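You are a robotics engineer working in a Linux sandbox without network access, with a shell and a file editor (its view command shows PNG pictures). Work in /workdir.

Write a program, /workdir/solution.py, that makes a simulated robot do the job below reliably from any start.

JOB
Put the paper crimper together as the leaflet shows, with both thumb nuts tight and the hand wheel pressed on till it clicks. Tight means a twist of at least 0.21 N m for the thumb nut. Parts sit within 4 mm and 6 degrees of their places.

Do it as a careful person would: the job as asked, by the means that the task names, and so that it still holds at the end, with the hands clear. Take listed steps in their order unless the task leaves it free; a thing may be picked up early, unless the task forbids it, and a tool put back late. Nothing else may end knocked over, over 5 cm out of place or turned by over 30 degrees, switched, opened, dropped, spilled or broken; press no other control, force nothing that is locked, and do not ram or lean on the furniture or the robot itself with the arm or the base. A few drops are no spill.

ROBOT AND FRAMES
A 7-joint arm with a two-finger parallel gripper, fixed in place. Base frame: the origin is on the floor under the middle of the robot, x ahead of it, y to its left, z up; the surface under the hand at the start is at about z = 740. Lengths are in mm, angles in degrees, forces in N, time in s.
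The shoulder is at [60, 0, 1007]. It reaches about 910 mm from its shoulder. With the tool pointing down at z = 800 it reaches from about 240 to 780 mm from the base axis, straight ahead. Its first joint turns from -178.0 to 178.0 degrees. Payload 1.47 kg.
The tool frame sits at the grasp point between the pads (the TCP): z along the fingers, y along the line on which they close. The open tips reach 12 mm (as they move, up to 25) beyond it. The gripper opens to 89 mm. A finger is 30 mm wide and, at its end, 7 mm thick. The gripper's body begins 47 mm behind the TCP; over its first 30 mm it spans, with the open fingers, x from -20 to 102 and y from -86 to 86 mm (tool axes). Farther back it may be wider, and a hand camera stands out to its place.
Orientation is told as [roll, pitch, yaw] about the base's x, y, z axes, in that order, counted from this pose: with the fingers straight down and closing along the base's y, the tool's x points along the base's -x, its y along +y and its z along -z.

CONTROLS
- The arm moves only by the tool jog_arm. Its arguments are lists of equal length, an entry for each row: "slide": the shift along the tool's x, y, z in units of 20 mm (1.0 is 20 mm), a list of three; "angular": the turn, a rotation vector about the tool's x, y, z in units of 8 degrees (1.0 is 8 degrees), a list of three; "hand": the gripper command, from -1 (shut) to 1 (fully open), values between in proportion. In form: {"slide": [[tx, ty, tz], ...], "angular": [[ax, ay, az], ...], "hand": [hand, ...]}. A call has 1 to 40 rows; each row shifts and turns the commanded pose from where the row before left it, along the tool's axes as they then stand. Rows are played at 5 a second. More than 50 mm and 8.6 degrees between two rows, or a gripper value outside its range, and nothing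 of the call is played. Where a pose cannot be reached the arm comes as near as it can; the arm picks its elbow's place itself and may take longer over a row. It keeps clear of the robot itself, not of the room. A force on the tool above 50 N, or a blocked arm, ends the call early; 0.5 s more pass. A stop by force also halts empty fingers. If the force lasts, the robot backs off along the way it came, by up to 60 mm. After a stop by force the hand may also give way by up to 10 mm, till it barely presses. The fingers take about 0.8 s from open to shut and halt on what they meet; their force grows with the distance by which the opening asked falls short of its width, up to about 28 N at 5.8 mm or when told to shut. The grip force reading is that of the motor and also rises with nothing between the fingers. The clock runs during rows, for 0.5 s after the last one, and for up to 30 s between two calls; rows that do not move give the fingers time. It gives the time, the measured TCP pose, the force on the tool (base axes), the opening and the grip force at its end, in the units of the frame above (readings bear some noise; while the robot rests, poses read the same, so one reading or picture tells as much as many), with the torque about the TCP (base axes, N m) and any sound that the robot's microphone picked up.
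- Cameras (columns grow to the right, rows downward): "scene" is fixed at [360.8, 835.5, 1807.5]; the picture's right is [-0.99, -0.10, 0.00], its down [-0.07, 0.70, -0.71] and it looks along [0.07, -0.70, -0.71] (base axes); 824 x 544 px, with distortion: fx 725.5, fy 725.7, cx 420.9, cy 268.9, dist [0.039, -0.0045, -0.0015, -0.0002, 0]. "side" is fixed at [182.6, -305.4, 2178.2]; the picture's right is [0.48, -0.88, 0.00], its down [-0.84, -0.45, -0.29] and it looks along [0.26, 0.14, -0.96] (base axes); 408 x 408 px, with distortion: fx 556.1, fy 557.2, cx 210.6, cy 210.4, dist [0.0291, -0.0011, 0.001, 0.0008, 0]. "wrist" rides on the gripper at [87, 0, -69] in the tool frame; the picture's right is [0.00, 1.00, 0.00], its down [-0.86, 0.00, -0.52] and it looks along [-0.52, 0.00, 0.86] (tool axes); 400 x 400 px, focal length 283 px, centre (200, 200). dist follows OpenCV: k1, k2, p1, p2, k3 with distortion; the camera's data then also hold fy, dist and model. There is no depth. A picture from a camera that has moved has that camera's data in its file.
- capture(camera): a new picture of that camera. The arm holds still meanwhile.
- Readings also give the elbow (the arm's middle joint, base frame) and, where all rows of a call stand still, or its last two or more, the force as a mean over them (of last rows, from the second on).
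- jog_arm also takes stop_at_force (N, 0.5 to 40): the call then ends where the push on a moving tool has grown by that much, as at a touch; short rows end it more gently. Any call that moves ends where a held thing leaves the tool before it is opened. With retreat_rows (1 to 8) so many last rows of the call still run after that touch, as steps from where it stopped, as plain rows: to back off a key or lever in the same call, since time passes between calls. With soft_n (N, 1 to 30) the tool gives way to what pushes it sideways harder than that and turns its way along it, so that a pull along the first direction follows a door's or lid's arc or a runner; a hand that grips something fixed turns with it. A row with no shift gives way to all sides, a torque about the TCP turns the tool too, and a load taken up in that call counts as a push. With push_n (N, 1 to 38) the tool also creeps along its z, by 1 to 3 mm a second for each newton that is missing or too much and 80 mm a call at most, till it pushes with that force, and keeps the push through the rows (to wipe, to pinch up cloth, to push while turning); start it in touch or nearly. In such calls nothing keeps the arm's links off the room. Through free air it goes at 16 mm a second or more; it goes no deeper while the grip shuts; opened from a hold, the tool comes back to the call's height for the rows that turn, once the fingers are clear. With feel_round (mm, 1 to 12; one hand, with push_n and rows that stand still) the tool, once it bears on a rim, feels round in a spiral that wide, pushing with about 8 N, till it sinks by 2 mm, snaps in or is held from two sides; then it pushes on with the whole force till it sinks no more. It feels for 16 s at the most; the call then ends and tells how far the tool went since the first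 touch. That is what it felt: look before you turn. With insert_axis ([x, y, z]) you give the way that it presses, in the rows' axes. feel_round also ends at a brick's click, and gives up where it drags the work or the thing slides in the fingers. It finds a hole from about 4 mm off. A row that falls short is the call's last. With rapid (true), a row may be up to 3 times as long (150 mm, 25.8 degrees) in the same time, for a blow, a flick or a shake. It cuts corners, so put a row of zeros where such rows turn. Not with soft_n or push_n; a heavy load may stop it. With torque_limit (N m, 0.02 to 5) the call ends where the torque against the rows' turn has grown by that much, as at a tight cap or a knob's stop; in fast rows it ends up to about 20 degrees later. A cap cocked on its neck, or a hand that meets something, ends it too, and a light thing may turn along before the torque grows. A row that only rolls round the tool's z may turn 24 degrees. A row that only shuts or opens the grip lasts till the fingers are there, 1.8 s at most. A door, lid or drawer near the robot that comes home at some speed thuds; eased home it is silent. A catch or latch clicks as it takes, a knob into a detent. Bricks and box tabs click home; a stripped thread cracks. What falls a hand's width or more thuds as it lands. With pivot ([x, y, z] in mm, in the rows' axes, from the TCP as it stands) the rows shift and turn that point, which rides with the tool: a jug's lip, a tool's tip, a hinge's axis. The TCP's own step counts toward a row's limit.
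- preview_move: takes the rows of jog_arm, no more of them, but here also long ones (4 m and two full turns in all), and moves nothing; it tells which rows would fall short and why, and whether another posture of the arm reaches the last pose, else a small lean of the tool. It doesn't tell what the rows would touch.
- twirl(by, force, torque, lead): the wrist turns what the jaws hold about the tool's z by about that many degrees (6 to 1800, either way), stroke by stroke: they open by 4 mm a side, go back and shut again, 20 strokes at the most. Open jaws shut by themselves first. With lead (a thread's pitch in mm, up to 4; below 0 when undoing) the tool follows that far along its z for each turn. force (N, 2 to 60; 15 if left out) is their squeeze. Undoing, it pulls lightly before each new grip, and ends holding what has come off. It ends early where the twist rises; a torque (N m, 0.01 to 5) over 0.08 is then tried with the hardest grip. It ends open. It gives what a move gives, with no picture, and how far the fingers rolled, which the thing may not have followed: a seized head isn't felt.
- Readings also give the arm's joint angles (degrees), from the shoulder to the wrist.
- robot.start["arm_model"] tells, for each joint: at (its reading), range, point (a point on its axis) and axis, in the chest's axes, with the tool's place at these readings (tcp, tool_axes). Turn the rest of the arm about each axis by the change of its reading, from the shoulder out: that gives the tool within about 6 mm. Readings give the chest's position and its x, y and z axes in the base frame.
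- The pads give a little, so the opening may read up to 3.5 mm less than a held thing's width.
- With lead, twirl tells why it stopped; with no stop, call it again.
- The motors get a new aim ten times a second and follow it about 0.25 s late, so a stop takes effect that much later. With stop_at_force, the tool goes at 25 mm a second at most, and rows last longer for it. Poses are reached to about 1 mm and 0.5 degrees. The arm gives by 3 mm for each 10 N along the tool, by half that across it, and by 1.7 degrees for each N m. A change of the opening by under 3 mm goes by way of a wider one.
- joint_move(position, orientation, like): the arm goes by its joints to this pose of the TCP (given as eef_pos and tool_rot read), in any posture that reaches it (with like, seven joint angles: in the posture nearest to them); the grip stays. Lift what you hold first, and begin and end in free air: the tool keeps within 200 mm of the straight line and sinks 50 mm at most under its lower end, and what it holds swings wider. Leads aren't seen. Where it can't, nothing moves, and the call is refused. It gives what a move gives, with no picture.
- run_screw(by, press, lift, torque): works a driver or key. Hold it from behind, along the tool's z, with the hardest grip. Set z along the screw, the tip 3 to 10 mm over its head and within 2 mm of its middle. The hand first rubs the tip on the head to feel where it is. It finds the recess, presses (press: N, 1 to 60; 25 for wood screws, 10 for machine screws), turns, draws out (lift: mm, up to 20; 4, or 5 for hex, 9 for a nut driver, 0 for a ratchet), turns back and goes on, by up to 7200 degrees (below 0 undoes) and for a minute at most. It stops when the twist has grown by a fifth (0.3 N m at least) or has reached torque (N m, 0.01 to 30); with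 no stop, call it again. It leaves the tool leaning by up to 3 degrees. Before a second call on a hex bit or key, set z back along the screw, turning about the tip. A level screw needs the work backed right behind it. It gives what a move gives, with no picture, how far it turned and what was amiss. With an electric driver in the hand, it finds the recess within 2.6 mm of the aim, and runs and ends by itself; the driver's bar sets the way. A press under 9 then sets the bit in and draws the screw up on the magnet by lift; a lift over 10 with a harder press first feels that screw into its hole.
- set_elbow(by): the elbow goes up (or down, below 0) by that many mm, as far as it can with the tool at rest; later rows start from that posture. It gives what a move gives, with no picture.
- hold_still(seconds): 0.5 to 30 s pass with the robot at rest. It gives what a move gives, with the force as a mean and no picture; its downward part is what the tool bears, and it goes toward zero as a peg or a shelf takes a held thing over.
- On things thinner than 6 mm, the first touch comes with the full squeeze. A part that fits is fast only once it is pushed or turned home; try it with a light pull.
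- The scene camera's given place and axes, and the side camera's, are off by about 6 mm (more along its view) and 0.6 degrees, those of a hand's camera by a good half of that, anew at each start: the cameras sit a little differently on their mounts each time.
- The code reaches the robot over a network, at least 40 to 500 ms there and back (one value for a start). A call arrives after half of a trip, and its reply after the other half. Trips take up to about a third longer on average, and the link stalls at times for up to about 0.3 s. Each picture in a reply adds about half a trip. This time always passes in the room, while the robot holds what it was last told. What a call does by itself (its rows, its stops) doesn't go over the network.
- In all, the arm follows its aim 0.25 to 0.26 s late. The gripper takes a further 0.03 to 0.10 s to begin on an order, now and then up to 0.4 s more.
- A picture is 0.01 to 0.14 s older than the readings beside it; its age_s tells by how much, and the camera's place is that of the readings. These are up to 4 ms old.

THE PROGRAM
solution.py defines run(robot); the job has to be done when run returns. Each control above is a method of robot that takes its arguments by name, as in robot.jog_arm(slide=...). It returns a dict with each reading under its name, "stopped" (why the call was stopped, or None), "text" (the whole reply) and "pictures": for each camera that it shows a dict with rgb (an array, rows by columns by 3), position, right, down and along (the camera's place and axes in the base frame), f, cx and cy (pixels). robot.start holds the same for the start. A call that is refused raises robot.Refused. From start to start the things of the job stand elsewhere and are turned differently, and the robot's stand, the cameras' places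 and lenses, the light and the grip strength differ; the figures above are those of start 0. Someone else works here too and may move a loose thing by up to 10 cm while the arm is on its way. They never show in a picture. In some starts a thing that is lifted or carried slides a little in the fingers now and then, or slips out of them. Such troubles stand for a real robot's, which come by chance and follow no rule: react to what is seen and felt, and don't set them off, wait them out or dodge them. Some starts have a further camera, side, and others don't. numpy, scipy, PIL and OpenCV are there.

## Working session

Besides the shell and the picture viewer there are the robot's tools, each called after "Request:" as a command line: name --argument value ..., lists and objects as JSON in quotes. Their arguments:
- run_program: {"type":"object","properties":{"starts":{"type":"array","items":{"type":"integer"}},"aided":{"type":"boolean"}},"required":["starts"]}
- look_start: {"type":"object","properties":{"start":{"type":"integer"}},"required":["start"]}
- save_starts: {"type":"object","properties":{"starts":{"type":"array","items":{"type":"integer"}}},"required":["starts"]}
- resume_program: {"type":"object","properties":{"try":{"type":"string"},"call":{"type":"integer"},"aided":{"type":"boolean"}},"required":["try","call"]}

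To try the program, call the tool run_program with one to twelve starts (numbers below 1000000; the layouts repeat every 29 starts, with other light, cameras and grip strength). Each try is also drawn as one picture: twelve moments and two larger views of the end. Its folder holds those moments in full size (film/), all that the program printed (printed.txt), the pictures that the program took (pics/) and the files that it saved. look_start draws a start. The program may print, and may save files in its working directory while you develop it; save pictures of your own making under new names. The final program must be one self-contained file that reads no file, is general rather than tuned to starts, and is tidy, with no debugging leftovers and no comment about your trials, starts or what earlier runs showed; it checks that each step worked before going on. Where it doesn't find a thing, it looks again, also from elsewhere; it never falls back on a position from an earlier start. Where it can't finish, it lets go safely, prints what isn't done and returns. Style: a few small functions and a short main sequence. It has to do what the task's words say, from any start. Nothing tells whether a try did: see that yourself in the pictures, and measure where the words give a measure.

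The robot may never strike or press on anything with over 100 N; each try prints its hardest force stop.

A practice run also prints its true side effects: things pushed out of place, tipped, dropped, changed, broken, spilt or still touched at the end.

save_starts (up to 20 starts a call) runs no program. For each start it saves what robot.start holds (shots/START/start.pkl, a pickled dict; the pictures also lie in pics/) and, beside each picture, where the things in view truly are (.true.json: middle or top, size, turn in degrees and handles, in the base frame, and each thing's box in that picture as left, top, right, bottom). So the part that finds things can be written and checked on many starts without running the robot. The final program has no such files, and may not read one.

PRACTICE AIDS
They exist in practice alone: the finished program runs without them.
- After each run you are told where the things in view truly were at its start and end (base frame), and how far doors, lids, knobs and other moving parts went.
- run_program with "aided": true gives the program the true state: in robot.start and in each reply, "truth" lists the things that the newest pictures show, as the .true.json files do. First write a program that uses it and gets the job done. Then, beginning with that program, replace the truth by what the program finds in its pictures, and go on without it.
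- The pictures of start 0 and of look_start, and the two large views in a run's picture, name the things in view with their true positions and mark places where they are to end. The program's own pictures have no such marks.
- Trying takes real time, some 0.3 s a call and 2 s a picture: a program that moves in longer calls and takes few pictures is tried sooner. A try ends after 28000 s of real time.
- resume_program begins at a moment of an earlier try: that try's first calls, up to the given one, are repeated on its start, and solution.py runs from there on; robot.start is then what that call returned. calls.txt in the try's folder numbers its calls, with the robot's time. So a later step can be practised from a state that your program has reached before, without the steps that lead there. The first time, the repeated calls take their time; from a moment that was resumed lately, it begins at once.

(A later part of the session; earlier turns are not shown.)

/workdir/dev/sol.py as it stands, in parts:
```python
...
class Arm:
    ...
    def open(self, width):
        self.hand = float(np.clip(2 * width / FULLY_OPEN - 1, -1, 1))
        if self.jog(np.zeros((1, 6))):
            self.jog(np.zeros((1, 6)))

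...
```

Request:
run_program --starts '[418,419,420,421,422,423,424,425,426,427,428,429]' --aided false

```text
start 418: the program ran to its end; ended at 1442 s after 607 calls; force stops 0; side effects: none; picture: runs/026_start418/film.png
truly, at the start (base frame, mm): bearing block middle [350.0, 301.0, 754.0], turned 173.0 degrees; bearing block middle [433.0, 176.0, 754.0], turned 70.0 degrees; bearing block middle [671.0, 278.0, 754.0], turned 142.0 degrees; bearing block middle [697.0, 367.0, 754.0], turned -118.0 degrees; drive roller middle [527.0, 340.0, 761.0], turned 174.0 degrees; top roller middle [592.0, 343.0, 761.0], turned 174.0 degrees; paper guide middle [558.0, 3.0, 748.0], turned -176.0 degrees; paper guide middle [549.0, -88.0, 748.0], turned -24.0 degrees; bridge plate middle [411.0, 67.0, 750.0], turned 139.0 degrees; thumb nut middle [675.0, 26.0, 747.0], turned -34.0 degrees; thumb nut middle [714.0, -43.0, 747.0], turned -4.0 degrees; hand wheel middle [596.0, -169.0, 758.0], turned 69.0 degrees; black straw middle [473.0, 513.0, 745.0], turned -91.0 degrees; black straw middle [520.0, 521.0, 745.0], turned -88.0 degrees; wooden bead middle [470.0, 618.0, 747.0], turned 0.0 degrees; roller rest middle [559.0, 347.0, 751.0], turned -96.0 degrees
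truly, at the end (base frame, mm): bearing block middle [618.0, 191.0, 772.0], turned 90.0 degrees; bearing block middle [618.0, 191.0, 800.0], turned -90.0 degrees; bearing block middle [618.0, 90.0, 772.0], turned 89.0 degrees; bearing block middle [618.0, 90.0, 800.0], turned -90.0 degrees; drive roller middle [618.0, 128.0, 780.0], turned 180.0 degrees; top roller middle [618.0, 140.0, 808.0], turned -179.0 degrees; paper guide middle [575.0, 140.0, 792.0], turned -90.0 degrees; paper guide middle [662.0, 140.0, 792.0], turned -90.0 degrees; bridge plate middle [618.0, 140.0, 825.0], turned -90.0 degrees; thumb nut middle [597.0, 190.0, 842.0], turned -143.0 degrees; thumb nut middle [639.0, 90.0, 842.0], turned -84.0 degrees; hand wheel middle [618.0, 58.0, 780.0], turned 1.0 degrees
The paper crimper is put together.

start 419: the program ran to its end; ended at 1073 s after 439 calls; force stops 0; side effects: none; picture: runs/026_start419/film.png
truly, at the start (base frame, mm): bearing block middle [714.0, 103.0, 754.0], turned 177.0 degrees; bearing block middle [801.0, 139.0, 754.0], turned -160.0 degrees; bearing block middle [404.0, 146.0, 754.0], turned 65.0 degrees; bearing block middle [724.0, 162.0, 754.0], turned 129.0 degrees; drive roller middle [597.0, 201.0, 761.0], turned 169.0 degrees; top roller middle [661.0, 199.0, 761.0], turned 169.0 degrees; paper guide middle [538.0, 66.0, 748.0], turned 72.0 degrees; paper guide middle [666.0, -189.0, 748.0], turned -114.0 degrees; bridge plate middle [456.0, -108.0, 750.0], turned 52.0 degrees; thumb nut middle [675.0, -347.0, 747.0], turned -41.0 degrees; thumb nut middle [759.0, -125.0, 747.0], turned -57.0 degrees; hand wheel middle [712.0, -268.0, 758.0], turned 75.0 degrees
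truly, at the end (base frame, mm): bearing block middle [668.0, -60.0, 772.0], turned 90.0 degrees; bearing block middle [668.0, -60.0, 800.0], turned -91.0 degrees; bearing block middle [668.0, 41.0, 772.0], turned 90.0 degrees; bearing block middle [668.0, 41.0, 800.0], turned 90.0 degrees; drive roller middle [668.0, -22.0, 780.0], turned -180.0 degrees; top roller middle [668.0, -10.0, 808.0], turned 180.0 degrees; paper guide middle [712.0, -10.0, 792.0], turned -90.0 degrees; paper guide middle [625.0, -10.0, 792.0], turned -90.0 degrees; bridge plate middle [668.0, -10.0, 825.0], turned 90.0 degrees; thumb nut middle [647.0, 40.0, 842.0], turned -76.0 degrees; thumb nut middle [689.0, -60.0, 842.0], turned -51.0 degrees; hand wheel middle [668.0, -92.0, 780.0], turned 1.0 degrees; roller rest middle [630.0, 205.0, 751.0], turned -100.0 degrees
The paper crimper is put together.

start 420: the program ran to its end; ended at 859 s after 339 calls; force stops 0; side effects: none; picture: runs/026_start420/film.png
truly, at the start (base frame, mm): bearing block middle [438.0, 157.0, 754.0], turned 89.0 degrees; bearing block middle [644.0, 277.0, 754.0], turned -53.0 degrees; bearing block middle [719.0, 275.0, 754.0], turned 58.0 degrees; bearing block middle [589.0, 32.0, 754.0], turned -34.0 degrees; drive roller middle [473.0, 346.0, 761.0], turned -177.0 degrees; top roller middle [536.0, 359.0, 761.0], turned -177.0 degrees; paper guide middle [469.0, -36.0, 748.0], turned -38.0 degrees; paper guide middle [682.0, -42.0, 748.0], turned -46.0 degrees; bridge plate middle [453.0, 75.0, 750.0], turned 146.0 degrees; thumb nut middle [830.0, -199.0, 747.0], turned 152.0 degrees; thumb nut middle [468.0, -109.0, 747.0], turned -169.0 degrees; hand wheel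 middle [602.0, -70.0, 758.0], turned 113.0 degrees; leaflet middle [868.0, 128.0, 873.0], turned -88.0 degrees; roller rest middle [503.0, 357.0, 751.0], turned -87.0 degrees
truly, at the end (base frame, mm): bearing block middle [618.0, 191.0, 772.0], turned 90.0 degrees; bearing block middle [619.0, 191.0, 800.0], turned -90.0 degrees; bearing block middle [618.0, 90.0, 800.0], turned -90.0 degrees; bearing block middle [618.0, 90.0, 772.0], turned 90.0 degrees; drive roller middle [618.0, 129.0, 780.0], turned 180.0 degrees; top roller middle [618.0, 141.0, 808.0], turned 180.0 degrees; paper guide middle [661.0, 140.0, 792.0], turned -90.0 degrees; paper guide middle [575.0, 140.0, 792.0], turned -90.0 degrees; bridge plate middle [618.0, 140.0, 825.0], turned 90.0 degrees; thumb nut middle [639.0, 90.0, 842.0], turned 135.0 degrees; thumb nut middle [597.0, 190.0, 842.0], turned 164.0 degrees; hand wheel middle [618.0, 59.0, 780.0], turned 0.0 degrees
The paper crimper is put together.

start 421: the program ran to its end; ended at 1125 s after 447 calls; force stops 0; side effects: none; picture: runs/026_start421/film.png
truly, at the start (base frame, mm): bearing block middle [726.0, -254.0, 754.0], turned -24.0 degrees; bearing block middle [721.0, 69.0, 754.0], turned 82.0 degrees; bearing block middle [775.0, 92.0, 754.0], turned -97.0 degrees; bearing block middle [447.0, 4.0, 754.0], turned 92.0 degrees; drive roller middle [580.0, 104.0, 761.0], turned -176.0 degrees; top roller middle [643.0, 118.0, 761.0], turned -176.0 degrees; paper guide middle [502.0, -249.0, 748.0], turned 96.0 degrees; paper guide middle [776.0, -48.0, 748.0], turned 118.0 degrees; bridge plate middle [495.0, -119.0, 750.0], turned -124.0 degrees; thumb nut middle [646.0, -3.0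, 747.0], turned -48.0 degrees; thumb nut middle [673.0, -260.0, 747.0], turned -91.0 degrees; hand wheel middle [671.0, -351.0, 758.0], turned 92.0 degrees; roller rest middle [610.0, 116.0, 751.0], turned -86.0 degrees; black straw middle [523.0, 263.0, 745.0], turned -91.0 degrees; black straw middle [570.0, 271.0, 745.0], turned -88.0 degrees
truly, at the end (base frame, mm): bearing block middle [668.0, -59.0, 800.0], turned -90.0 degrees; bearing block middle [668.0, -161.0, 772.0], turned 90.0 degrees; bearing block middle [669.0, -161.0, 800.0], turned 90.0 degrees; bearing block middle [668.0, -59.0, 772.0], turned 90.0 degrees; drive roller middle [668.0, -122.0, 780.0], turned -180.0 degrees; top roller middle [668.0, -110.0, 808.0], turned -180.0 degrees; paper guide middle [712.0, -110.0, 792.0], turned 90.0 degrees; paper guide middle [626.0, -110.0, 792.0], turned -90.0 degrees; bridge plate middle [667.0, -110.0, 825.0], turned 90.0 degrees; thumb nut middle [689.0, -160.0, 842.0], turned -165.0 degrees; thumb nut middle [647.0, -60.0, 842.0], turned -155.0 degrees; hand wheel middle [668.0, -192.0, 780.0], turned 179.0 degrees; roller rest middle [610.0, 116.0, 751.0], turned -86.0 degrees; black straw middle [523.0, 263.0, 745.0], turned -91.0 degrees; black straw middle [570.0, 271.0, 745.0], turned -88.0 degrees; blue straw middle [617.0, 265.0, 745.0], turned -91.0 degrees
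The paper crimper is put together.

start 422: the program ran to its end; ended at 952 s after 411 calls; force stops 0; side effects: none; picture: runs/026_start422/film.png
truly, at the start (base frame, mm): bearing block middle [603.0, 306.0, 754.0], turned 1.0 degrees; bearing block middle [621.0, 237.0, 754.0], turned 92.0 degrees; bearing block middle [510.0, 61.0, 754.0], turned -46.0 degrees; bearing block middle [734.0, 111.0, 754.0], turned 111.0 degrees; drive roller middle [489.0, 230.0, 761.0], turned -172.0 degrees; top roller middle [551.0, 249.0, 761.0], turned -172.0 degrees; paper guide middle [725.0, -136.0, 748.0], turned -19.0 degrees; paper guide middle [459.0, -52.0, 748.0], turned -24.0 degrees; bridge plate middle [512.0, -240.0, 750.0], turned -97.0 degrees; thumb nut middle [732.0, 37.0, 747.0], turned -42.0 degrees; thumb nut middle [813.0, -234.0, 747.0], turned 77.0 degrees; hand wheel middle [604.0, -205.0, 758.0], turned 118.0 degrees; roller rest middle [518.0, 244.0, 751.0], turned -82.0 degrees; black straw middle [473.0, 413.0, 745.0], turned -91.0 degrees; black straw middle [520.0, 421.0, 745.0], turned -88.0 degrees; blue straw middle [567.0, 415.0, 745.0], turned -91.0 degrees
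truly, at the end (base frame, mm): bearing block middle [618.0, 91.0, 800.0], turned 90.0 degrees; bearing block middle [618.0, -10.0, 772.0], turned 90.0 degrees; bearing block middle [618.0, 91.0, 772.0], turned -90.0 degrees; bearing block middle [618.0, -9.0, 800.0], turned 90.0 degrees; drive roller middle [618.0, 29.0, 780.0], turned -180.0 degrees; top roller middle [618.0, 39.0, 808.0], turned -180.0 degrees; paper guide middle [576.0, 40.0, 792.0], turned -90.0 degrees; paper guide middle [661.0, 40.0, 792.0], turned -90.0 degrees; bridge plate middle [619.0, 40.0, 825.0], turned 90.0 degrees; thumb nut middle [597.0, 90.0, 842.0], turned -143.0 degrees; thumb nut middle [639.0, -10.0, 842.0], turned 45.0 degrees; hand wheel middle [618.0, -42.0, 780.0], turned 179.0 degrees; roller rest middle [518.0, 244.0, 751.0], turned -82.0 degrees
The paper crimper is put together.

start 423: the program ran to its end; ended at 910 s after 385 calls; force stops 0; side effects: none; picture: runs/026_start423/film.png
truly, at the start (base frame, mm): bearing block middle [457.0, -89.0, 754.0], turned -22.0 degrees; bearing block middle [787.0, -142.0, 754.0], turned 17.0 degrees; bearing block middle [715.0, 67.0, 754.0], turned -131.0 degrees; bearing block middle [511.0, -93.0, 754.0], turned 160.0 degrees; drive roller middle [480.0, 17.0, 761.0], turned -162.0 degrees; top roller middle [538.0, 46.0, 761.0], turned -162.0 degrees; paper guide middle [520.0, -200.0, 748.0], turned 55.0 degrees; paper guide middle [613.0, -315.0, 748.0], turned -12.0 degrees; bridge plate middle [515.0, -325.0, 750.0], turned -78.0 degrees; thumb nut middle [715.0, -242.0, 747.0], turned 15.0 degrees; thumb nut middle [797.0, -6.0, 747.0], turned 16.0 degrees; hand wheel middle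 [684.0, -392.0, 758.0], turned 128.0 degrees
truly, at the end (base frame, mm): bearing block middle [668.0, -59.0, 772.0], turned -90.0 degrees; bearing block middle [668.0, -160.0, 800.0], turned 90.0 degrees; bearing block middle [669.0, -59.0, 800.0], turned -90.0 degrees; bearing block middle [668.0, -160.0, 772.0], turned 90.0 degrees; drive roller middle [668.0, -122.0, 780.0], turned -180.0 degrees; top roller middle [669.0, -108.0, 808.0], turned 0.0 degrees; paper guide middle [712.0, -110.0, 792.0], turned 90.0 degrees; paper guide middle [626.0, -110.0, 792.0], turned -90.0 degrees; bridge plate middle [668.0, -110.0, 825.0], turned 90.0 degrees; thumb nut middle [647.0, -60.0, 842.0], turned 16.0 degrees; thumb nut middle [689.0, -160.0, 842.0], turned -162.0 degrees; hand wheel middle [668.0, -192.0, 780.0], turned 179.0 degrees; roller rest middle [507.0, 36.0, 751.0], turned -72.0 degrees; black straw middle [523.0, 263.0, 745.0], turned -91.0 degrees; black straw middle [570.0, 271.0, 745.0], turned -88.0 degrees; blue straw middle [617.0, 265.0, 745.0], turned -91.0 degrees
The paper crimper is put together.

start 424: the program ran to its end; ended at 955 s after 366 calls; force stops 0; side effects: none; picture: runs/026_start424/film.png
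truly, at the start (base frame, mm): bearing block middle [481.0, -219.0, 754.0], turned 151.0 degrees; bearing block middle [572.0, 18.0, 754.0], turned 31.0 degrees; bearing block middle [779.0, 141.0, 754.0], turned -66.0 degrees; bearing block middle [656.0, 93.0, 754.0], turned -92.0 degrees; drive roller middle [442.0, -52.0, 761.0], turned -174.0 degrees; top roller middle [505.0, -36.0, 761.0], turned -174.0 degrees; paper guide middle [673.0, 33.0, 748.0], turned 37.0 degrees; paper guide middle [657.0, -339.0, 748.0], turned 119.0 degrees; bridge plate middle [462.0, -351.0, 750.0], turned -173.0 degrees; thumb nut middle [542.0, -439.0, 747.0], turned -154.0 degrees; thumb nut middle [677.0, -442.0, 747.0], turned 148.0 degrees; hand wheel middle [743.0, -369.0, 758.0], turned 63.0 degrees; roller rest middle [472.0, -39.0, 751.0], turned -84.0 degrees
truly, at the end (base frame, mm): bearing block middle [618.0, -109.0, 772.0], turned 90.0 degrees; bearing block middle [618.0, -210.0, 772.0], turned 90.0 degrees; bearing block middle [618.0, -211.0, 800.0], turned -90.0 degrees; bearing block middle [618.0, -109.0, 800.0], turned -90.0 degrees; drive roller middle [617.0, -172.0, 780.0], turned -180.0 degrees; top roller middle [618.0, -160.0, 808.0], turned -180.0 degrees; paper guide middle [662.0, -160.0, 792.0], turned 90.0 degrees; paper guide middle [575.0, -160.0, 792.0], turned 90.0 degrees; bridge plate middle [618.0, -161.0, 825.0], turned 90.0 degrees; thumb nut middle [597.0, -110.0, 842.0], turned -166.0 degrees; thumb nut middle [639.0, -210.0, 842.0], turned 139.0 degrees; hand wheel middle [617.0, -242.0, 780.0], turned 2.0 degrees; roller rest middle [473.0, -39.0, 751.0], turned -84.0 degrees; black straw middle [473.0, 213.0, 745.0], turned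 -91.0 degrees; black straw middle [520.0, 221.0, 745.0], turned -88.0 degrees; blue straw middle [567.0, 215.0, 745.0], turned -91.0 degrees
The paper crimper is put together.

start 425: the program ran to its end; ended at 1584 s after 551 calls; force stops 0; side effects: none; picture: runs/026_start425/film.png
truly, at the start (base frame, mm): bearing block middle [509.0, -78.0, 754.0], turned 86.0 degrees; bearing block middle [400.0, 229.0, 754.0], turned -169.0 degrees; bearing block middle [636.0, 171.0, 754.0], turned -53.0 degrees; bearing block middle [671.0, 270.0, 754.0], turned -19.0 degrees; drive roller middle [519.0, 233.0, 761.0], turned 180.0 degrees; top roller middle [583.0, 242.0, 761.0], turned 180.0 degrees; paper guide middle [559.0, -263.0, 748.0], turned 133.0 degrees; paper guide middle [773.0, -170.0, 748.0], turned -79.0 degrees; bridge plate middle [616.0, -130.0, 750.0], turned -136.0 degrees; thumb nut middle [807.0, -295.0, 747.0], turned -142.0 degrees; thumb nut middle [471.0, -270.0, 747.0], turned -58.0 degrees; hand wheel middle [706.0, -227.0, 758.0], turned 94.0 degrees; roller rest middle [550.0, 243.0, 751.0], turned -90.0 degrees; black straw middle [473.0, 413.0, 745.0], turned -91.0 degrees; leaflet middle [844.0, 113.0, 873.0], turned -91.0 degrees; black straw middle [520.0, 421.0, 745.0], turned -88.0 degrees
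truly, at the end (base frame, mm): bearing block middle [618.0, -10.0, 772.0], turned 90.0 degrees; bearing block middle [618.0, 90.0, 772.0], turned -90.0 degrees; bearing block middle [618.0, 90.0, 800.0], turned -90.0 degrees; bearing block middle [618.0, -10.0, 800.0], turned -90.0 degrees; drive roller middle [618.0, 30.0, 780.0], turned -180.0 degrees; top roller middle [618.0, 40.0, 808.0], turned 0.0 degrees; paper guide middle [661.0, 40.0, 792.0], turned 90.0 degrees; paper guide middle [575.0, 40.0, 792.0], turned -90.0 degrees; bridge plate middle [618.0, 41.0, 825.0], turned 90.0 degrees; thumb nut middle [597.0, 90.0, 842.0], turned 166.0 degrees; thumb nut middle [707.0, 18.0, 747.0], turned 81.0 degrees; hand wheel middle [706.0, -227.0, 758.0], turned 94.0 degrees; roller rest middle [550.0, 243.0, 751.0], turned -90.0 degrees
Stopped: the thumb nut could not be gripped.
Not fitted: thumb nut, hand wheel.

start 426: the program ran to its end; ended at 1099 s after 467 calls; force stops 0; side effects: none; picture: runs/026_start426/film.png
truly, at the start (base frame, mm): bearing block middle [691.0, -248.0, 754.0], turned 74.0 degrees; bearing block middle [719.0, 203.0, 754.0], turned -97.0 degrees; bearing block middle [663.0, -163.0, 754.0], turned 117.0 degrees; bearing block middle [717.0, -146.0, 754.0], turned -177.0 degrees; drive roller middle [504.0, 64.0, 761.0], turned -147.0 degrees; top roller middle [552.0, 107.0, 761.0], turned -147.0 degrees; paper guide middle [733.0, -19.0, 748.0], turned 104.0 degrees; paper guide middle [431.0, -305.0, 748.0], turned -9.0 degrees; bridge plate middle [379.0, -111.0, 750.0], turned 36.0 degrees; thumb nut middle [556.0, -258.0, 747.0], turned 88.0 degrees; thumb nut middle [504.0, -237.0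, 747.0], turned 161.0 degrees; hand wheel middle [736.0, -300.0, 758.0], turned 69.0 degrees; roller rest middle [524.0, 89.0, 751.0], turned -57.0 degrees
truly, at the end (base frame, mm): bearing block middle [618.0, -110.0, 772.0], turned 90.0 degrees; bearing block middle [618.0, -110.0, 800.0], turned -90.0 degrees; bearing block middle [618.0, -9.0, 800.0], turned 90.0 degrees; bearing block middle [617.0, -9.0, 772.0], turned 90.0 degrees; drive roller middle [618.0, -71.0, 780.0], turned 180.0 degrees; top roller middle [618.0, -61.0, 808.0], turned -180.0 degrees; paper guide middle [575.0, -60.0, 792.0], turned 90.0 degrees; paper guide middle [661.0, -60.0, 792.0], turned -90.0 degrees; bridge plate middle [618.0, -61.0, 825.0], turned -90.0 degrees; thumb nut middle [639.0, -110.0, 842.0], turned 84.0 degrees; thumb nut middle [597.0, -10.0, 842.0], turned 129.0 degrees; hand wheel middle [618.0, -142.0, 780.0], turned 1.0 degrees; roller rest middle [524.0, 89.0, 751.0], turned -57.0 degrees; black straw middle [473.0, 313.0, 745.0], turned -91.0 degrees
The paper crimper is put together.

start 427: the program ran to its end; ended at 958 s after 377 calls; force stops 0; side effects: none; picture: runs/026_start427/film.png
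truly, at the start (base frame, mm): bearing block middle [778.0, 69.0, 754.0], turned -155.0 degrees; bearing block middle [619.0, 59.0, 754.0], turned -102.0 degrees; bearing block middle [619.0, -47.0, 754.0], turned 34.0 degrees; bearing block middle [675.0, 70.0, 754.0], turned -125.0 degrees; drive roller middle [483.0, -20.0, 761.0], turned -148.0 degrees; top roller middle [532.0, 22.0, 761.0], turned -148.0 degrees; paper guide middle [422.0, -148.0, 748.0], turned 109.0 degrees; paper guide middle [634.0, -345.0, 748.0], turned 58.0 degrees; bridge plate middle [494.0, -372.0, 750.0], turned -147.0 degrees; thumb nut middle [499.0, -248.0, 747.0], turned 16.0 degrees; thumb nut middle [752.0, -506.0, 747.0], turned -103.0 degrees; hand wheel middle [719.0, -428.0, 758.0], turned 99.0 degrees; roller rest middle [504.0, 5.0, 751.0], turned -58.0 degrees
truly, at the end (base frame, mm): bearing block middle [618.0, -211.0, 800.0], turned 90.0 degrees; bearing block middle [618.0, -210.0, 772.0], turned -89.0 degrees; bearing block middle [618.0, -109.0, 772.0], turned -90.0 degrees; bearing block middle [618.0, -109.0, 800.0], turned -90.0 degrees; drive roller middle [619.0, -172.0, 780.0], turned -180.0 degrees; top roller middle [618.0, -158.0, 808.0], turned 180.0 degrees; paper guide middle [662.0, -160.0, 792.0], turned 90.0 degrees; paper guide middle [576.0, -160.0, 792.0], turned 90.0 degrees; bridge plate middle [618.0, -160.0, 825.0], turned 90.0 degrees; thumb nut middle [597.0, -110.0, 842.0], turned 15.0 degrees; thumb nut middle [639.0, -210.0, 842.0], turned -159.0 degrees; hand wheel middle [619.0, -242.0, 780.0], turned 1.0 degrees; roller rest middle [504.0, 5.0, 751.0], turned -58.0 degrees; black straw middle [473.0, 213.0, 745.0], turned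 -91.0 degrees; black straw middle [520.0, 221.0, 745.0], turned -88.0 degrees; blue straw middle [567.0, 215.0, 745.0], turned -91.0 degrees
The paper crimper is put together.

start 428: the program ran to its end; ended at 1026 s after 447 calls; force stops 0; side effects: none; picture: runs/026_start428/film.png
truly, at the start (base frame, mm): bearing block middle [519.0, -110.0, 754.0], turned -63.0 degrees; bearing block middle [576.0, -102.0, 754.0], turned 41.0 degrees; bearing block middle [584.0, -210.0, 754.0], turned 123.0 degrees; bearing block middle [419.0, -41.0, 754.0], turned 151.0 degrees; drive roller middle [610.0, 58.0, 761.0], turned 166.0 degrees; top roller middle [674.0, 52.0, 761.0], turned 166.0 degrees; paper guide middle [605.0, -327.0, 748.0], turned -44.0 degrees; paper guide middle [772.0, -476.0, 748.0], turned -57.0 degrees; bridge plate middle [653.0, -428.0, 750.0], turned -166.0 degrees; thumb nut middle [680.0, -268.0, 747.0], turned -58.0 degrees; thumb nut middle [498.0, -239.0, 747.0], turned -103.0 degrees; hand wheel middle [884.0, -291.0, 758.0], turned 128.0 degrees; black straw middle [523.0, 263.0, 745.0], turned -91.0 degrees; black straw middle [570.0, 271.0, 745.0], turned -88.0 degrees; wooden bead middle [520.0, 368.0, 747.0], turned 0.0 degrees; blue straw middle [617.0, 265.0, 745.0], turned -91.0 degrees
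truly, at the end (base frame, mm): bearing block middle [668.0, -160.0, 772.0], turned -90.0 degrees; bearing block middle [668.0, -59.0, 800.0], turned -90.0 degrees; bearing block middle [668.0, -160.0, 800.0], turned 90.0 degrees; bearing block middle [668.0, -59.0, 772.0], turned 90.0 degrees; drive roller middle [667.0, -121.0, 780.0], turned -180.0 degrees; top roller middle [668.0, -112.0, 808.0], turned 0.0 degrees; paper guide middle [711.0, -110.0, 792.0], turned -90.0 degrees; paper guide middle [625.0, -110.0, 792.0], turned -90.0 degrees; bridge plate middle [668.0, -110.0, 825.0], turned 90.0 degrees; thumb nut middle [689.0, -160.0, 842.0], turned -92.0 degrees; thumb nut middle [647.0, -60.0, 842.0], turned -139.0 degrees; hand wheel middle [668.0, -192.0, 780.0], turned 1.0 degrees; roller rest middle [643.0, 60.0, 751.0], turned -104.0 degrees; black straw middle [523.0, 263.0, 745.0], turned -91.0 degrees; black straw middle [570.0, 271.0, 745.0], turned -88.0 degrees; blue straw middle [617.0, 265.0, 745.0], turned -91.0 degrees
The paper crimper is put together.

start 429: the program ran to its end; ended at 942 s after 375 calls; force stops 0; side effects: none; picture: runs/026_start429/film.png
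truly, at the start (base frame, mm): bearing block middle [539.0, -35.0, 754.0], turned 46.0 degrees; bearing block middle [625.0, -148.0, 754.0], turned -57.0 degrees; bearing block middle [774.0, -108.0, 754.0], turned -164.0 degrees; bearing block middle [479.0, 0.0, 754.0], turned 160.0 degrees; drive roller middle [593.0, 179.0, 761.0], turned 158.0 degrees; top roller middle [656.0, 163.0, 761.0], turned 158.0 degrees; paper guide middle [717.0, -176.0, 748.0], turned 130.0 degrees; paper guide middle [603.0, -294.0, 748.0], turned 100.0 degrees; bridge plate middle [476.0, -162.0, 750.0], turned 74.0 degrees; thumb nut middle [678.0, -332.0, 747.0], turned 12.0 degrees; thumb nut middle [765.0, -42.0, 747.0], turned 4.0 degrees; hand wheel middle [794.0, -210.0, 758.0], turned 106.0 degrees
truly, at the end (base frame, mm): bearing block middle [668.0, -60.0, 772.0], turned 90.0 degrees; bearing block middle [669.0, 41.0, 800.0], turned 90.0 degrees; bearing block middle [668.0, -60.0, 800.0], turned -90.0 degrees; bearing block middle [668.0, 41.0, 772.0], turned 90.0 degrees; drive roller middle [668.0, -21.0, 780.0], turned 180.0 degrees; top roller middle [668.0, -9.0, 808.0], turned 180.0 degrees; paper guide middle [626.0, -10.0, 792.0], turned 90.0 degrees; paper guide middle [712.0, -10.0, 792.0], turned 90.0 degrees; bridge plate middle [668.0, -9.0, 825.0], turned 90.0 degrees; thumb nut middle [647.0, 40.0, 842.0], turned -157.0 degrees; thumb nut middle [689.0, -60.0, 842.0], turned 19.0 degrees; hand wheel middle [668.0, -91.0, 780.0], turned 1.0 degrees; roller rest middle [626.0, 176.0, 751.0], turned -112.0 degrees
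The paper crimper is put together.
```

View /workdir/runs/026_start425/film.png

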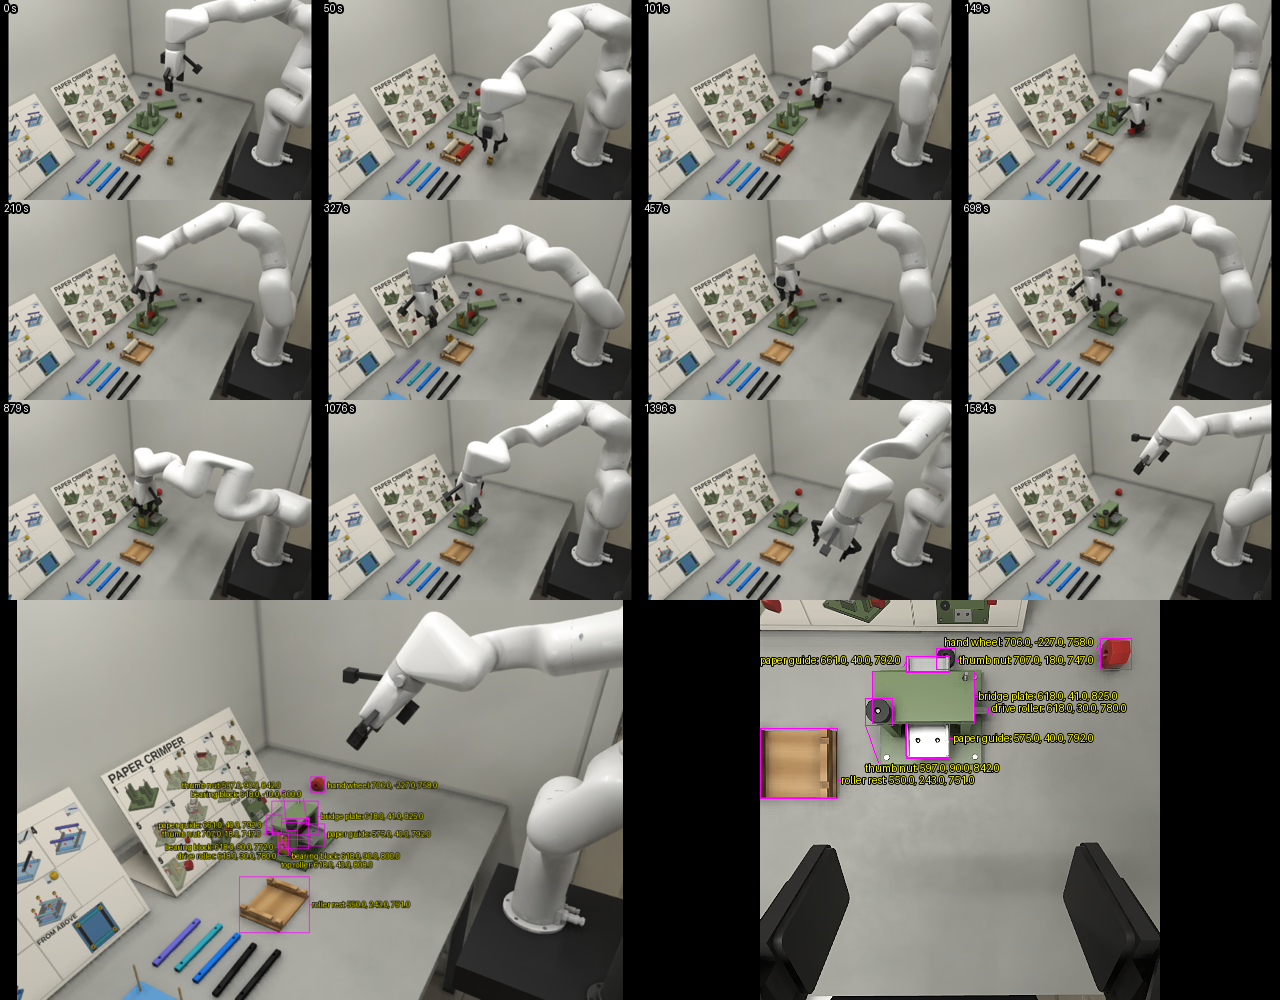

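```bash
cd /workdir; rm -rf v/src_026; cp -r src v/src_026; cp solution.py v/solution_026.py; ls runs/026_start425 | head; sed -n '330,420p' runs/026_start425/calls.txt | cut -c1-220
```

```text
calls.txt
film
film.png
pics
printed.txt
solution.py
330 592.8 s capture
331 594.4 s joint_move
332 595.4 s joint_move
333 595.7 s capture
334 597.1 s joint_move
335 598.9 s jog_arm
336 600.1 s jog_arm
337 603.1 s jog_arm
338 603.4 s capture
339 606.4 s joint_move
340 609.1 s joint_move
341 609.4 s capture
342 610.1 s capture
343 613.0 s joint_move
344 615.8 s joint_move
345 616.1 s capture
346 616.7 s capture
347 619.8 s joint_move
348 622.5 s joint_move
349 622.8 s capture
350 624.6 s jog_arm
351 627.6 s joint_move
352 629.0 s joint_move
353 629.3 s capture
354 631.4 s joint_move
355 634.2 s jog_arm
356 635.2 s joint_move
357 636.4 s jog_arm
358 636.7 s capture
359 640.0 s jog_arm
360 641.5 s joint_move
361 644.0 s joint_move
362 646.1 s jog_arm
363 648.1 s jog_arm
364 649.7 s joint_move
365 650.1 s capture
366 653.1 s joint_move
367 656.0 s joint_move
368 656.3 s capture
369 659.0 s joint_move
370 661.5 s joint_move
371 664.1 s joint_move
372 664.4 s capture
373 666.6 s joint_move
374 668.7 s joint_move
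375 669.0 s capture
376 697.5 s jog_arm
377 700.4 s joint_move
378 701.8 s joint_move
379 702.1 s capture
380 704.3 s joint_move
381 707.1 s jog_arm
382 708.1 s joint_move
383 709.5 s jog_arm
384 712.6 s jog_arm
385 714.0 s joint_move
386 716.1 s joint_move
387 719.0 s jog_arm
388 721.4 s jog_arm
389 722.6 s jog_arm
390 725.6 s jog_arm
391 726.8 s jog_arm
392 729.6 s joint_move
393 730.0 s capture
394 732.0 s joint_move
395 734.8 s jog_arm
396 735.8 s joint_move
397 737.2 s jog_arm
398 737.5 s capture
399 740.9 s jog_arm
400 742.2 s joint_move
401 744.6 s joint_move
402 745.0 s capture
403 747.0 s joint_move
404 748.0 s joint_move
405 748.3 s capture
406 749.5 s joint_move
407 750.9 s jog_arm
408 813.0 s twirl
409 878.6 s twirl
410 943.4 s twirl
411 945.5 s jog_arm
412 945.8 s capture
413 948.1 s joint_move
414 950.3 s joint_move
415 950.6 s capture
416 981.7 s jog_arm
417 983.4 s jog_arm
418 985.4 s joint_move
419 987.5 s joint_move
420 987.8 s capture
```

```bash
cd /workdir && sed -n '420,551p' runs/026_start425/calls.txt | awk '{printf "%s:%s:%s ", $1,$2,substr($4,1,3)}'; echo; ls runs/026_start425/pics | grep wrist.png | tr '\n' ' ' | tail -c 1500
```

```text
420:987.8:cap 421:989.9:joi 422:990.2:cap 423:992.5:joi 424:994.7:joi 425:995.0:cap 426:997.3:joi 427:997.6:cap 428:1030.2:joi 429:1032.6:joi 430:1032.9:cap 431:1035.2:joi 432:1035.6:cap 433:1037.9:joi 434:1039.9:joi 435:1040.3:cap 436:1042.7:joi 437:1043.0:cap 438:1075.7:joi 439:1078.2:joi 440:1078.5:cap 441:1080.5:joi 442:1080.8:cap 443:1083.1:joi 444:1085.2:joi 445:1085.5:cap 446:1087.9:joi 447:1088.2:cap 448:1120.9:joi 449:1123.6:joi 450:1123.9:cap 451:1125.8:joi 452:1126.1:cap 453:1128.4:joi 454:1130.5:joi 455:1130.8:cap 456:1133.2:joi 457:1133.5:cap 458:1166.4:joi 459:1169.2:joi 460:1169.4:cap 461:1171.4:joi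 462:1171.8:cap 463:1174.0:joi 464:1176.1:joi 465:1176.4:cap 466:1178.8:joi 467:1179.1:cap 468:1212.0:joi 469:1214.8:joi 470:1215.2:cap 471:1217.3:joi 472:1217.6:cap 473:1219.8:joi 474:1222.1:joi 475:1222.5:cap 476:1224.8:joi 477:1225.1:cap 478:1258.1:joi 479:1261.2:joi 480:1261.5:cap 481:1263.6:joi 482:1263.9:cap 483:1266.1:joi 484:1268.2:joi 485:1268.5:cap 486:1270.9:joi 487:1271.2:cap 488:1304.2:joi 489:1307.0:joi 490:1307.4:cap 491:1309.4:joi 492:1309.7:cap 493:1312.0:joi 494:1314.0:joi 495:1314.3:cap 496:1316.7:joi 497:1317.0:cap 498:1350.0:joi 499:1352.9:joi 500:1353.2:cap 501:1355.4:joi 502:1355.6:cap 503:1357.9:joi 504:1359.9:joi 505:1360.2:cap 506:1362.6:joi 507:1362.9:cap 508:1395.9:joi 509:1398.8:joi 510:1399.1:cap 511:1401.3:joi 512:1401.6:cap 513:1403.8:joi 514:1405.9:joi 515:1406.2:cap 516:1408.5:joi 517:1408.8:cap 518:1441.7:joi 519:1444.6:joi 520:1444.9:cap 521:1447.0:joi 522:1447.4:cap 523:1449.7:joi 524:1451.7:joi 525:1452.0:cap 526:1454.4:joi 527:1454.7:cap 528:1487.7:joi 529:1490.5:joi 530:1490.8:cap 531:1493.0:joi 532:1493.4:cap 533:1495.7:joi 534:1497.6:joi 535:1497.9:cap 536:1500.3:joi 537:1500.6:cap 538:1533.5:joi 539:1536.3:joi 540:1536.7:cap 541:1538.8:joi 542:1539.1:cap 543:1541.3:joi 544:1543.3:joi 545:1543.6:cap 546:1546.7:joi 547:1549.3:joi 548:1549.6:cap 549:1581.9:joi 550:1584.0:joi 
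g 206_wrist.png 210_wrist.png 220_wrist.png 223_wrist.png 227_wrist.png 231_wrist.png 235_wrist.png 250_wrist.png 255_wrist.png 259_wrist.png 262_wrist.png 268_wrist.png 270_wrist.png 275_wrist.png 281_wrist.png 286_wrist.png 289_wrist.png 295_wrist.png 298_wrist.png 301_wrist.png 306_wrist.png 311_wrist.png 314_wrist.png 319_wrist.png 321_wrist.png 325_wrist.png 339_wrist.png 345_wrist.png 349_wrist.png 352_wrist.png 357_wrist.png 359_wrist.png 364_wrist.png 369_wrist.png 374_wrist.png 378_wrist.png 383_wrist.png 386_wrist.png 387_wrist.png 390_wrist.png 391_wrist.png 394_wrist.png 399_wrist.png 404_wrist.png 411_wrist.png 414_wrist.png 419_wrist.png 422_wrist.png 427_wrist.png 441_wrist.png 447_wrist.png 451_wrist.png 454_wrist.png 464_wrist.png 467_wrist.png 472_wrist.png 474_wrist.png 478_wrist.png 480_wrist.png 483_wrist.png 485_wrist.png 488_wrist.png 490_wrist.png 494_wrist.png 496_wrist.png 499_wrist.png 501_wrist.png 504_wrist.png 506_wrist.png 509_wrist.png 512_wrist.png 515_wrist.png 517_wrist.png 520_wrist.png 522_wrist.png 526_wrist.png 528_wrist.png 531_wrist.png 533_wrist.png 536_wrist.png 538_wrist.png 541_wrist.png 543_wrist.png 547_wrist.png 549_wrist.png 552_wrist.png 554_wrist.png 557_wrist.png 559_wrist.png 562_wrist.png 564_wrist.png 568_wrist.png 570_wrist.png 573_wrist.png 575_wrist.png 578_wrist.png 580_wrist.png 583_wrist.png 585_wrist.png 589_wrist.png 591_wrist.png 594_wrist.png 596_wrist.png 599_wrist.png 601_wrist.png 604_wrist.png 608_wrist.png 
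```

```bash
cd /workdir && cat runs/026_start425/pics/404_wrist.json | head -c 600; echo; python - <<'E'
from PIL import Image, ImageDraw
import glob,json
fs=sorted(glob.glob('runs/026_start425/pics/*_wrist.png'))
fs=[f for f in fs if 374<=int(f.split('/')[-1][:3])<=478]
print(len(fs))
W=6;H=(len(fs)+W-1)//W
im=Image.new('RGB',(W*260,H*260))
for i,f in enumerate(fs):
    p=Image.open(f).resize((260,260)); ImageDraw.Draw(p).text((4,4),f.split('/')[-1][:3],fill=(255,255,0)); im.paste(p,(i%W*260,i//W*260))
im.save('v/a.png')
E
```

```text
{"position": [556.4, -288.8, 836.2], "right": [-0.239, -0.971, -0.0], "down": [-0.8312, 0.2046, 0.5169], "along": [-0.5019, 0.1236, -0.856], "f": 283.2, "cx": 200.0, "cy": 200.0, "age_s": 0.132}
24
```

View /workdir/v/a.png

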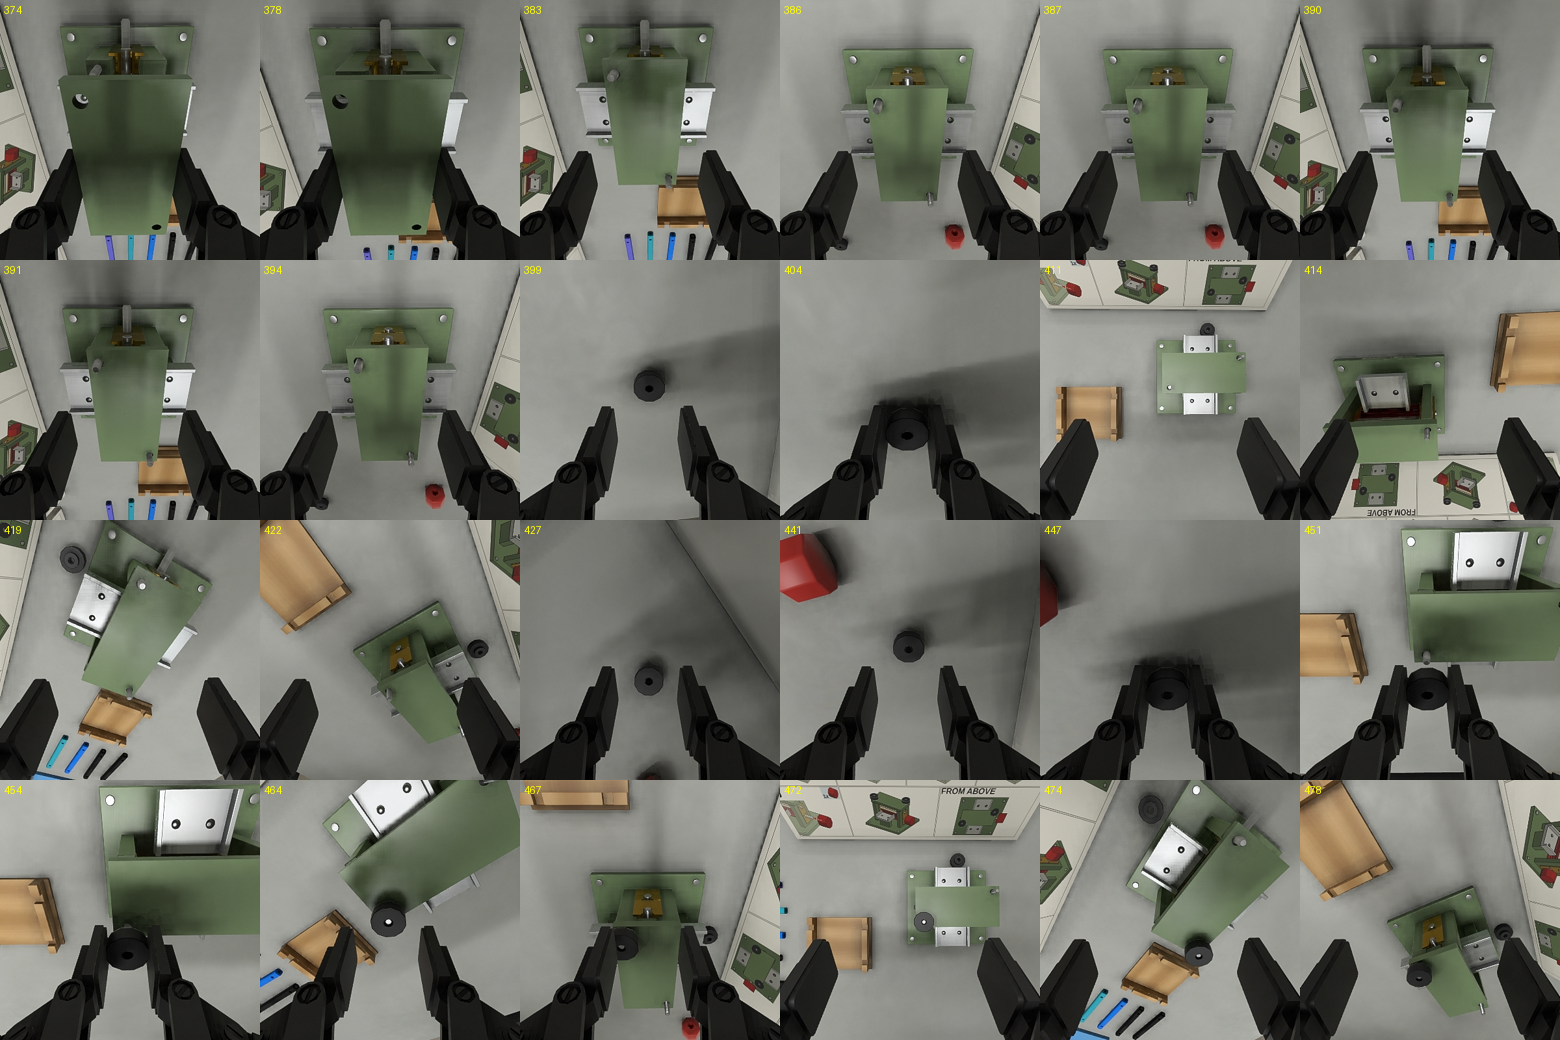

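```bash
cd /workdir && cat dev/st.py; cat dev/t30.py; ls -d runs/*start135 runs/*start164 runs/*start193 runs/*start222 runs/*start251 runs/*start309 2>/dev/null; cat dev/s.sh; cat dev/resume.py; cat dev/drops.py
```

```text
from rv import *
class R: pass
def bench_at(run,n):
    S,model,chest=pickle.load(open(f'/workdir/runs/{run}/states.pkl','rb')); s=S[min(S,key=lambda k:abs(k-n))]
    r=R(); r.start=pickle.load(open('/workdir/shots/0/start.pkl','rb')); r.start['arm_model']=model; r.start['chest position']=chest; b=Bench(r); A=np.array
    mk=lambda n,T: Thing(K[n].shape,A(T),K[n]) if n in K else Thing(globals()[n],A(T))
    b.arm.mount,b.frame,b.wall,b.arm.hand,b.arm.aim=A(s['mount']),A(s['frame']),s['wall'],s['hand'],A(s['aim']); b.held=s['held'] and mk(*s['held']); b.surveys=1
    for k in ('fixed','rest','loose','fitted'): setattr(b,k,[mk(*t) for t in s[k]])
    b.fitted=dict(zip(STEPS,b.fitted))
    return b
def why(b,p,grips):
    for g in grips:
        T=p.pose@g.pose; m=b.movers(T,g.opening)[0]; worst=min((t for t in b.things if t is not p),key=lambda t:gap(m,t))
        print('  ',round(heading(T)),round(b.room(T,g.opening,p),1),worst.kind.name if worst.kind else b.things.index(worst),round(gap(m,worst),1),b.arm.posture(T) is not None)
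from st import *
import time,itertools
for run,n in (('025_start304',99),('025_start308',45),('017_start170',330)):
    b=bench_at(run,n); P=[t for t in b.loose if b.on_frame(t)]
    if not P: print(run,'none'); continue
    p=P[0]; print(run,untwist(inv(b.frame)@p.pose),apply(inv(b.frame),p.top)); t=time.time()
    top=pose(p.top); tools = [turn(z=yaw) @ shift(x, 0, tip_reach(0)) @ HOLD for x, yaw in product((0, -8, 8), range(0, 360, 45))]
    for m in itertools.islice(freeing_moves(b,p),4):
        print('  ',m,sum(all(b.room(top @ twist(m * share) @ tool, 0, p) > 2 for share in (0, .5, 1)) for tool in tools),round(time.time()-t))
runs/015_start135
runs/025_start309
s () 
{ 
    awk -v a=$2 -v b=$3 '{n=$1; gsub(/[#@]/,"",n); if (n+0>=a && n+0<=b) print}' runs/$1/log.txt | cut -c1-${4:-210} | sed 's/the commanded pose is now the measured one//; s/ \+/ /g'
}
"""resume.py RUN CALL EXPERIMENT: builds solution.py = sol + experiment + harness + state"""
import sys,pickle,subprocess
run,n,exp=sys.argv[1],int(sys.argv[2]),sys.argv[3]
subprocess.run(['python','/workdir/dev/build.py',exp,'harness'])
S,model,chest=pickle.load(open(f'/workdir/runs/{run}/states.pkl','rb'))
open('/workdir/solution.py','a').write(f'\n_STATE={S[n]!r}\n_MODEL={model!r}\n_CHEST={chest!r}\n_N[0]={n}\n')
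# ======== dev: opens the fingers at random moments of carrying, to test the recovery
_rng, _DROPS, _PLAN = np.random.default_rng(), [0], [None]
_lift0, _take0 = lift, take
def take(bench, part, grip):
    _PLAN[0] = grip.fitting; return _take0(bench, part, grip)
def lift(bench):
    r = _lift0(bench); part = bench.held
    if _PLAN[0] and _DROPS[0] < _MAXDROPS and _rng.random() < _PDROP.get(part.kind.name, .3):
        _DROPS[0] += 1
        mode = _rng.choice(_MODES if part.kind is not BRIDGE else ['tilt', 'tilt', 'pass']); arm = bench.arm; T = arm.tool
        if mode == 'tilt':
            try:
                xy = bench.free_spots(bench.held)[_rng.integers(8)]; lean = _rng.uniform(35, 65); d = _rng.normal(size=2)
                if part.kind in (DRIVE, ROLLER): lean = 5
                G = shift(*xy, TABLE + _rng.uniform(105, 125)) @ turn(z=np.degrees(np.arctan2(xy[1], xy[0] - 60))) @ turn(y=-lean) @ HOLD @ turn(z=_rng.choice([0, 0, 50, -50, 90]))
                bench.travel(G)
            except Setback: pass
            _drop(bench, np.zeros(3), mode)
        else:
            step = steps_left(bench)[0]
            seats = [bench.frame @ step.seat @ turn(z=yaw) for yaw in range(0, 360, step.kind.symmetry)]
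            seat = min(seats, key=lambda seat: abs(heading(seat @ inv(bench.held.pose))))
            G = shift(z=128 - step.seat[2, 3]) @ seat @ inv(bench.held.pose)
            way = np.r_[(G - T)[:2, 3], 0]; u = way / norm(way)
            short = 0 if mode == 'seat' else _rng.uniform(20, 110)
            bench.travel(pose(-u * short) @ G)
            _drop(bench, u * (0 if mode == 'seat' else _rng.uniform(3, 18)), mode)
    return r
def _drop(bench, v, mode):
    arm = bench.arm; row = list(arm.tool[:3, :3].T @ v / 20); h = min(1, 2 * (arm.opening + 10) / FULLY_OPEN - 1); name = bench.held.kind.name
    arm.reading = arm.robot.jog_arm(slide=[row] * 3 + [[0, 0, 0]] * 3, angular=[[0, 0, 0]] * 6, hand=[-1, h, h, h, h, h]); arm.aim = arm.tool
    log(f'   @{_N[0]} DROPPED {mode} {name} at {apply(inv(bench.frame), arm.tool[:3, 3]).round()}')
    raise Setback('dev drop')
_MAXDROPS, _MODES = 4, ['pass', 'pass', 'seat', 'tilt', 'tilt']
_PDROP = {'bearing block': .15, 'thumb nut': .5, 'hand wheel': .5, 'paper guide': .35, 'bridge plate': .6, 'drive roller': .2, 'top roller': .2}
```

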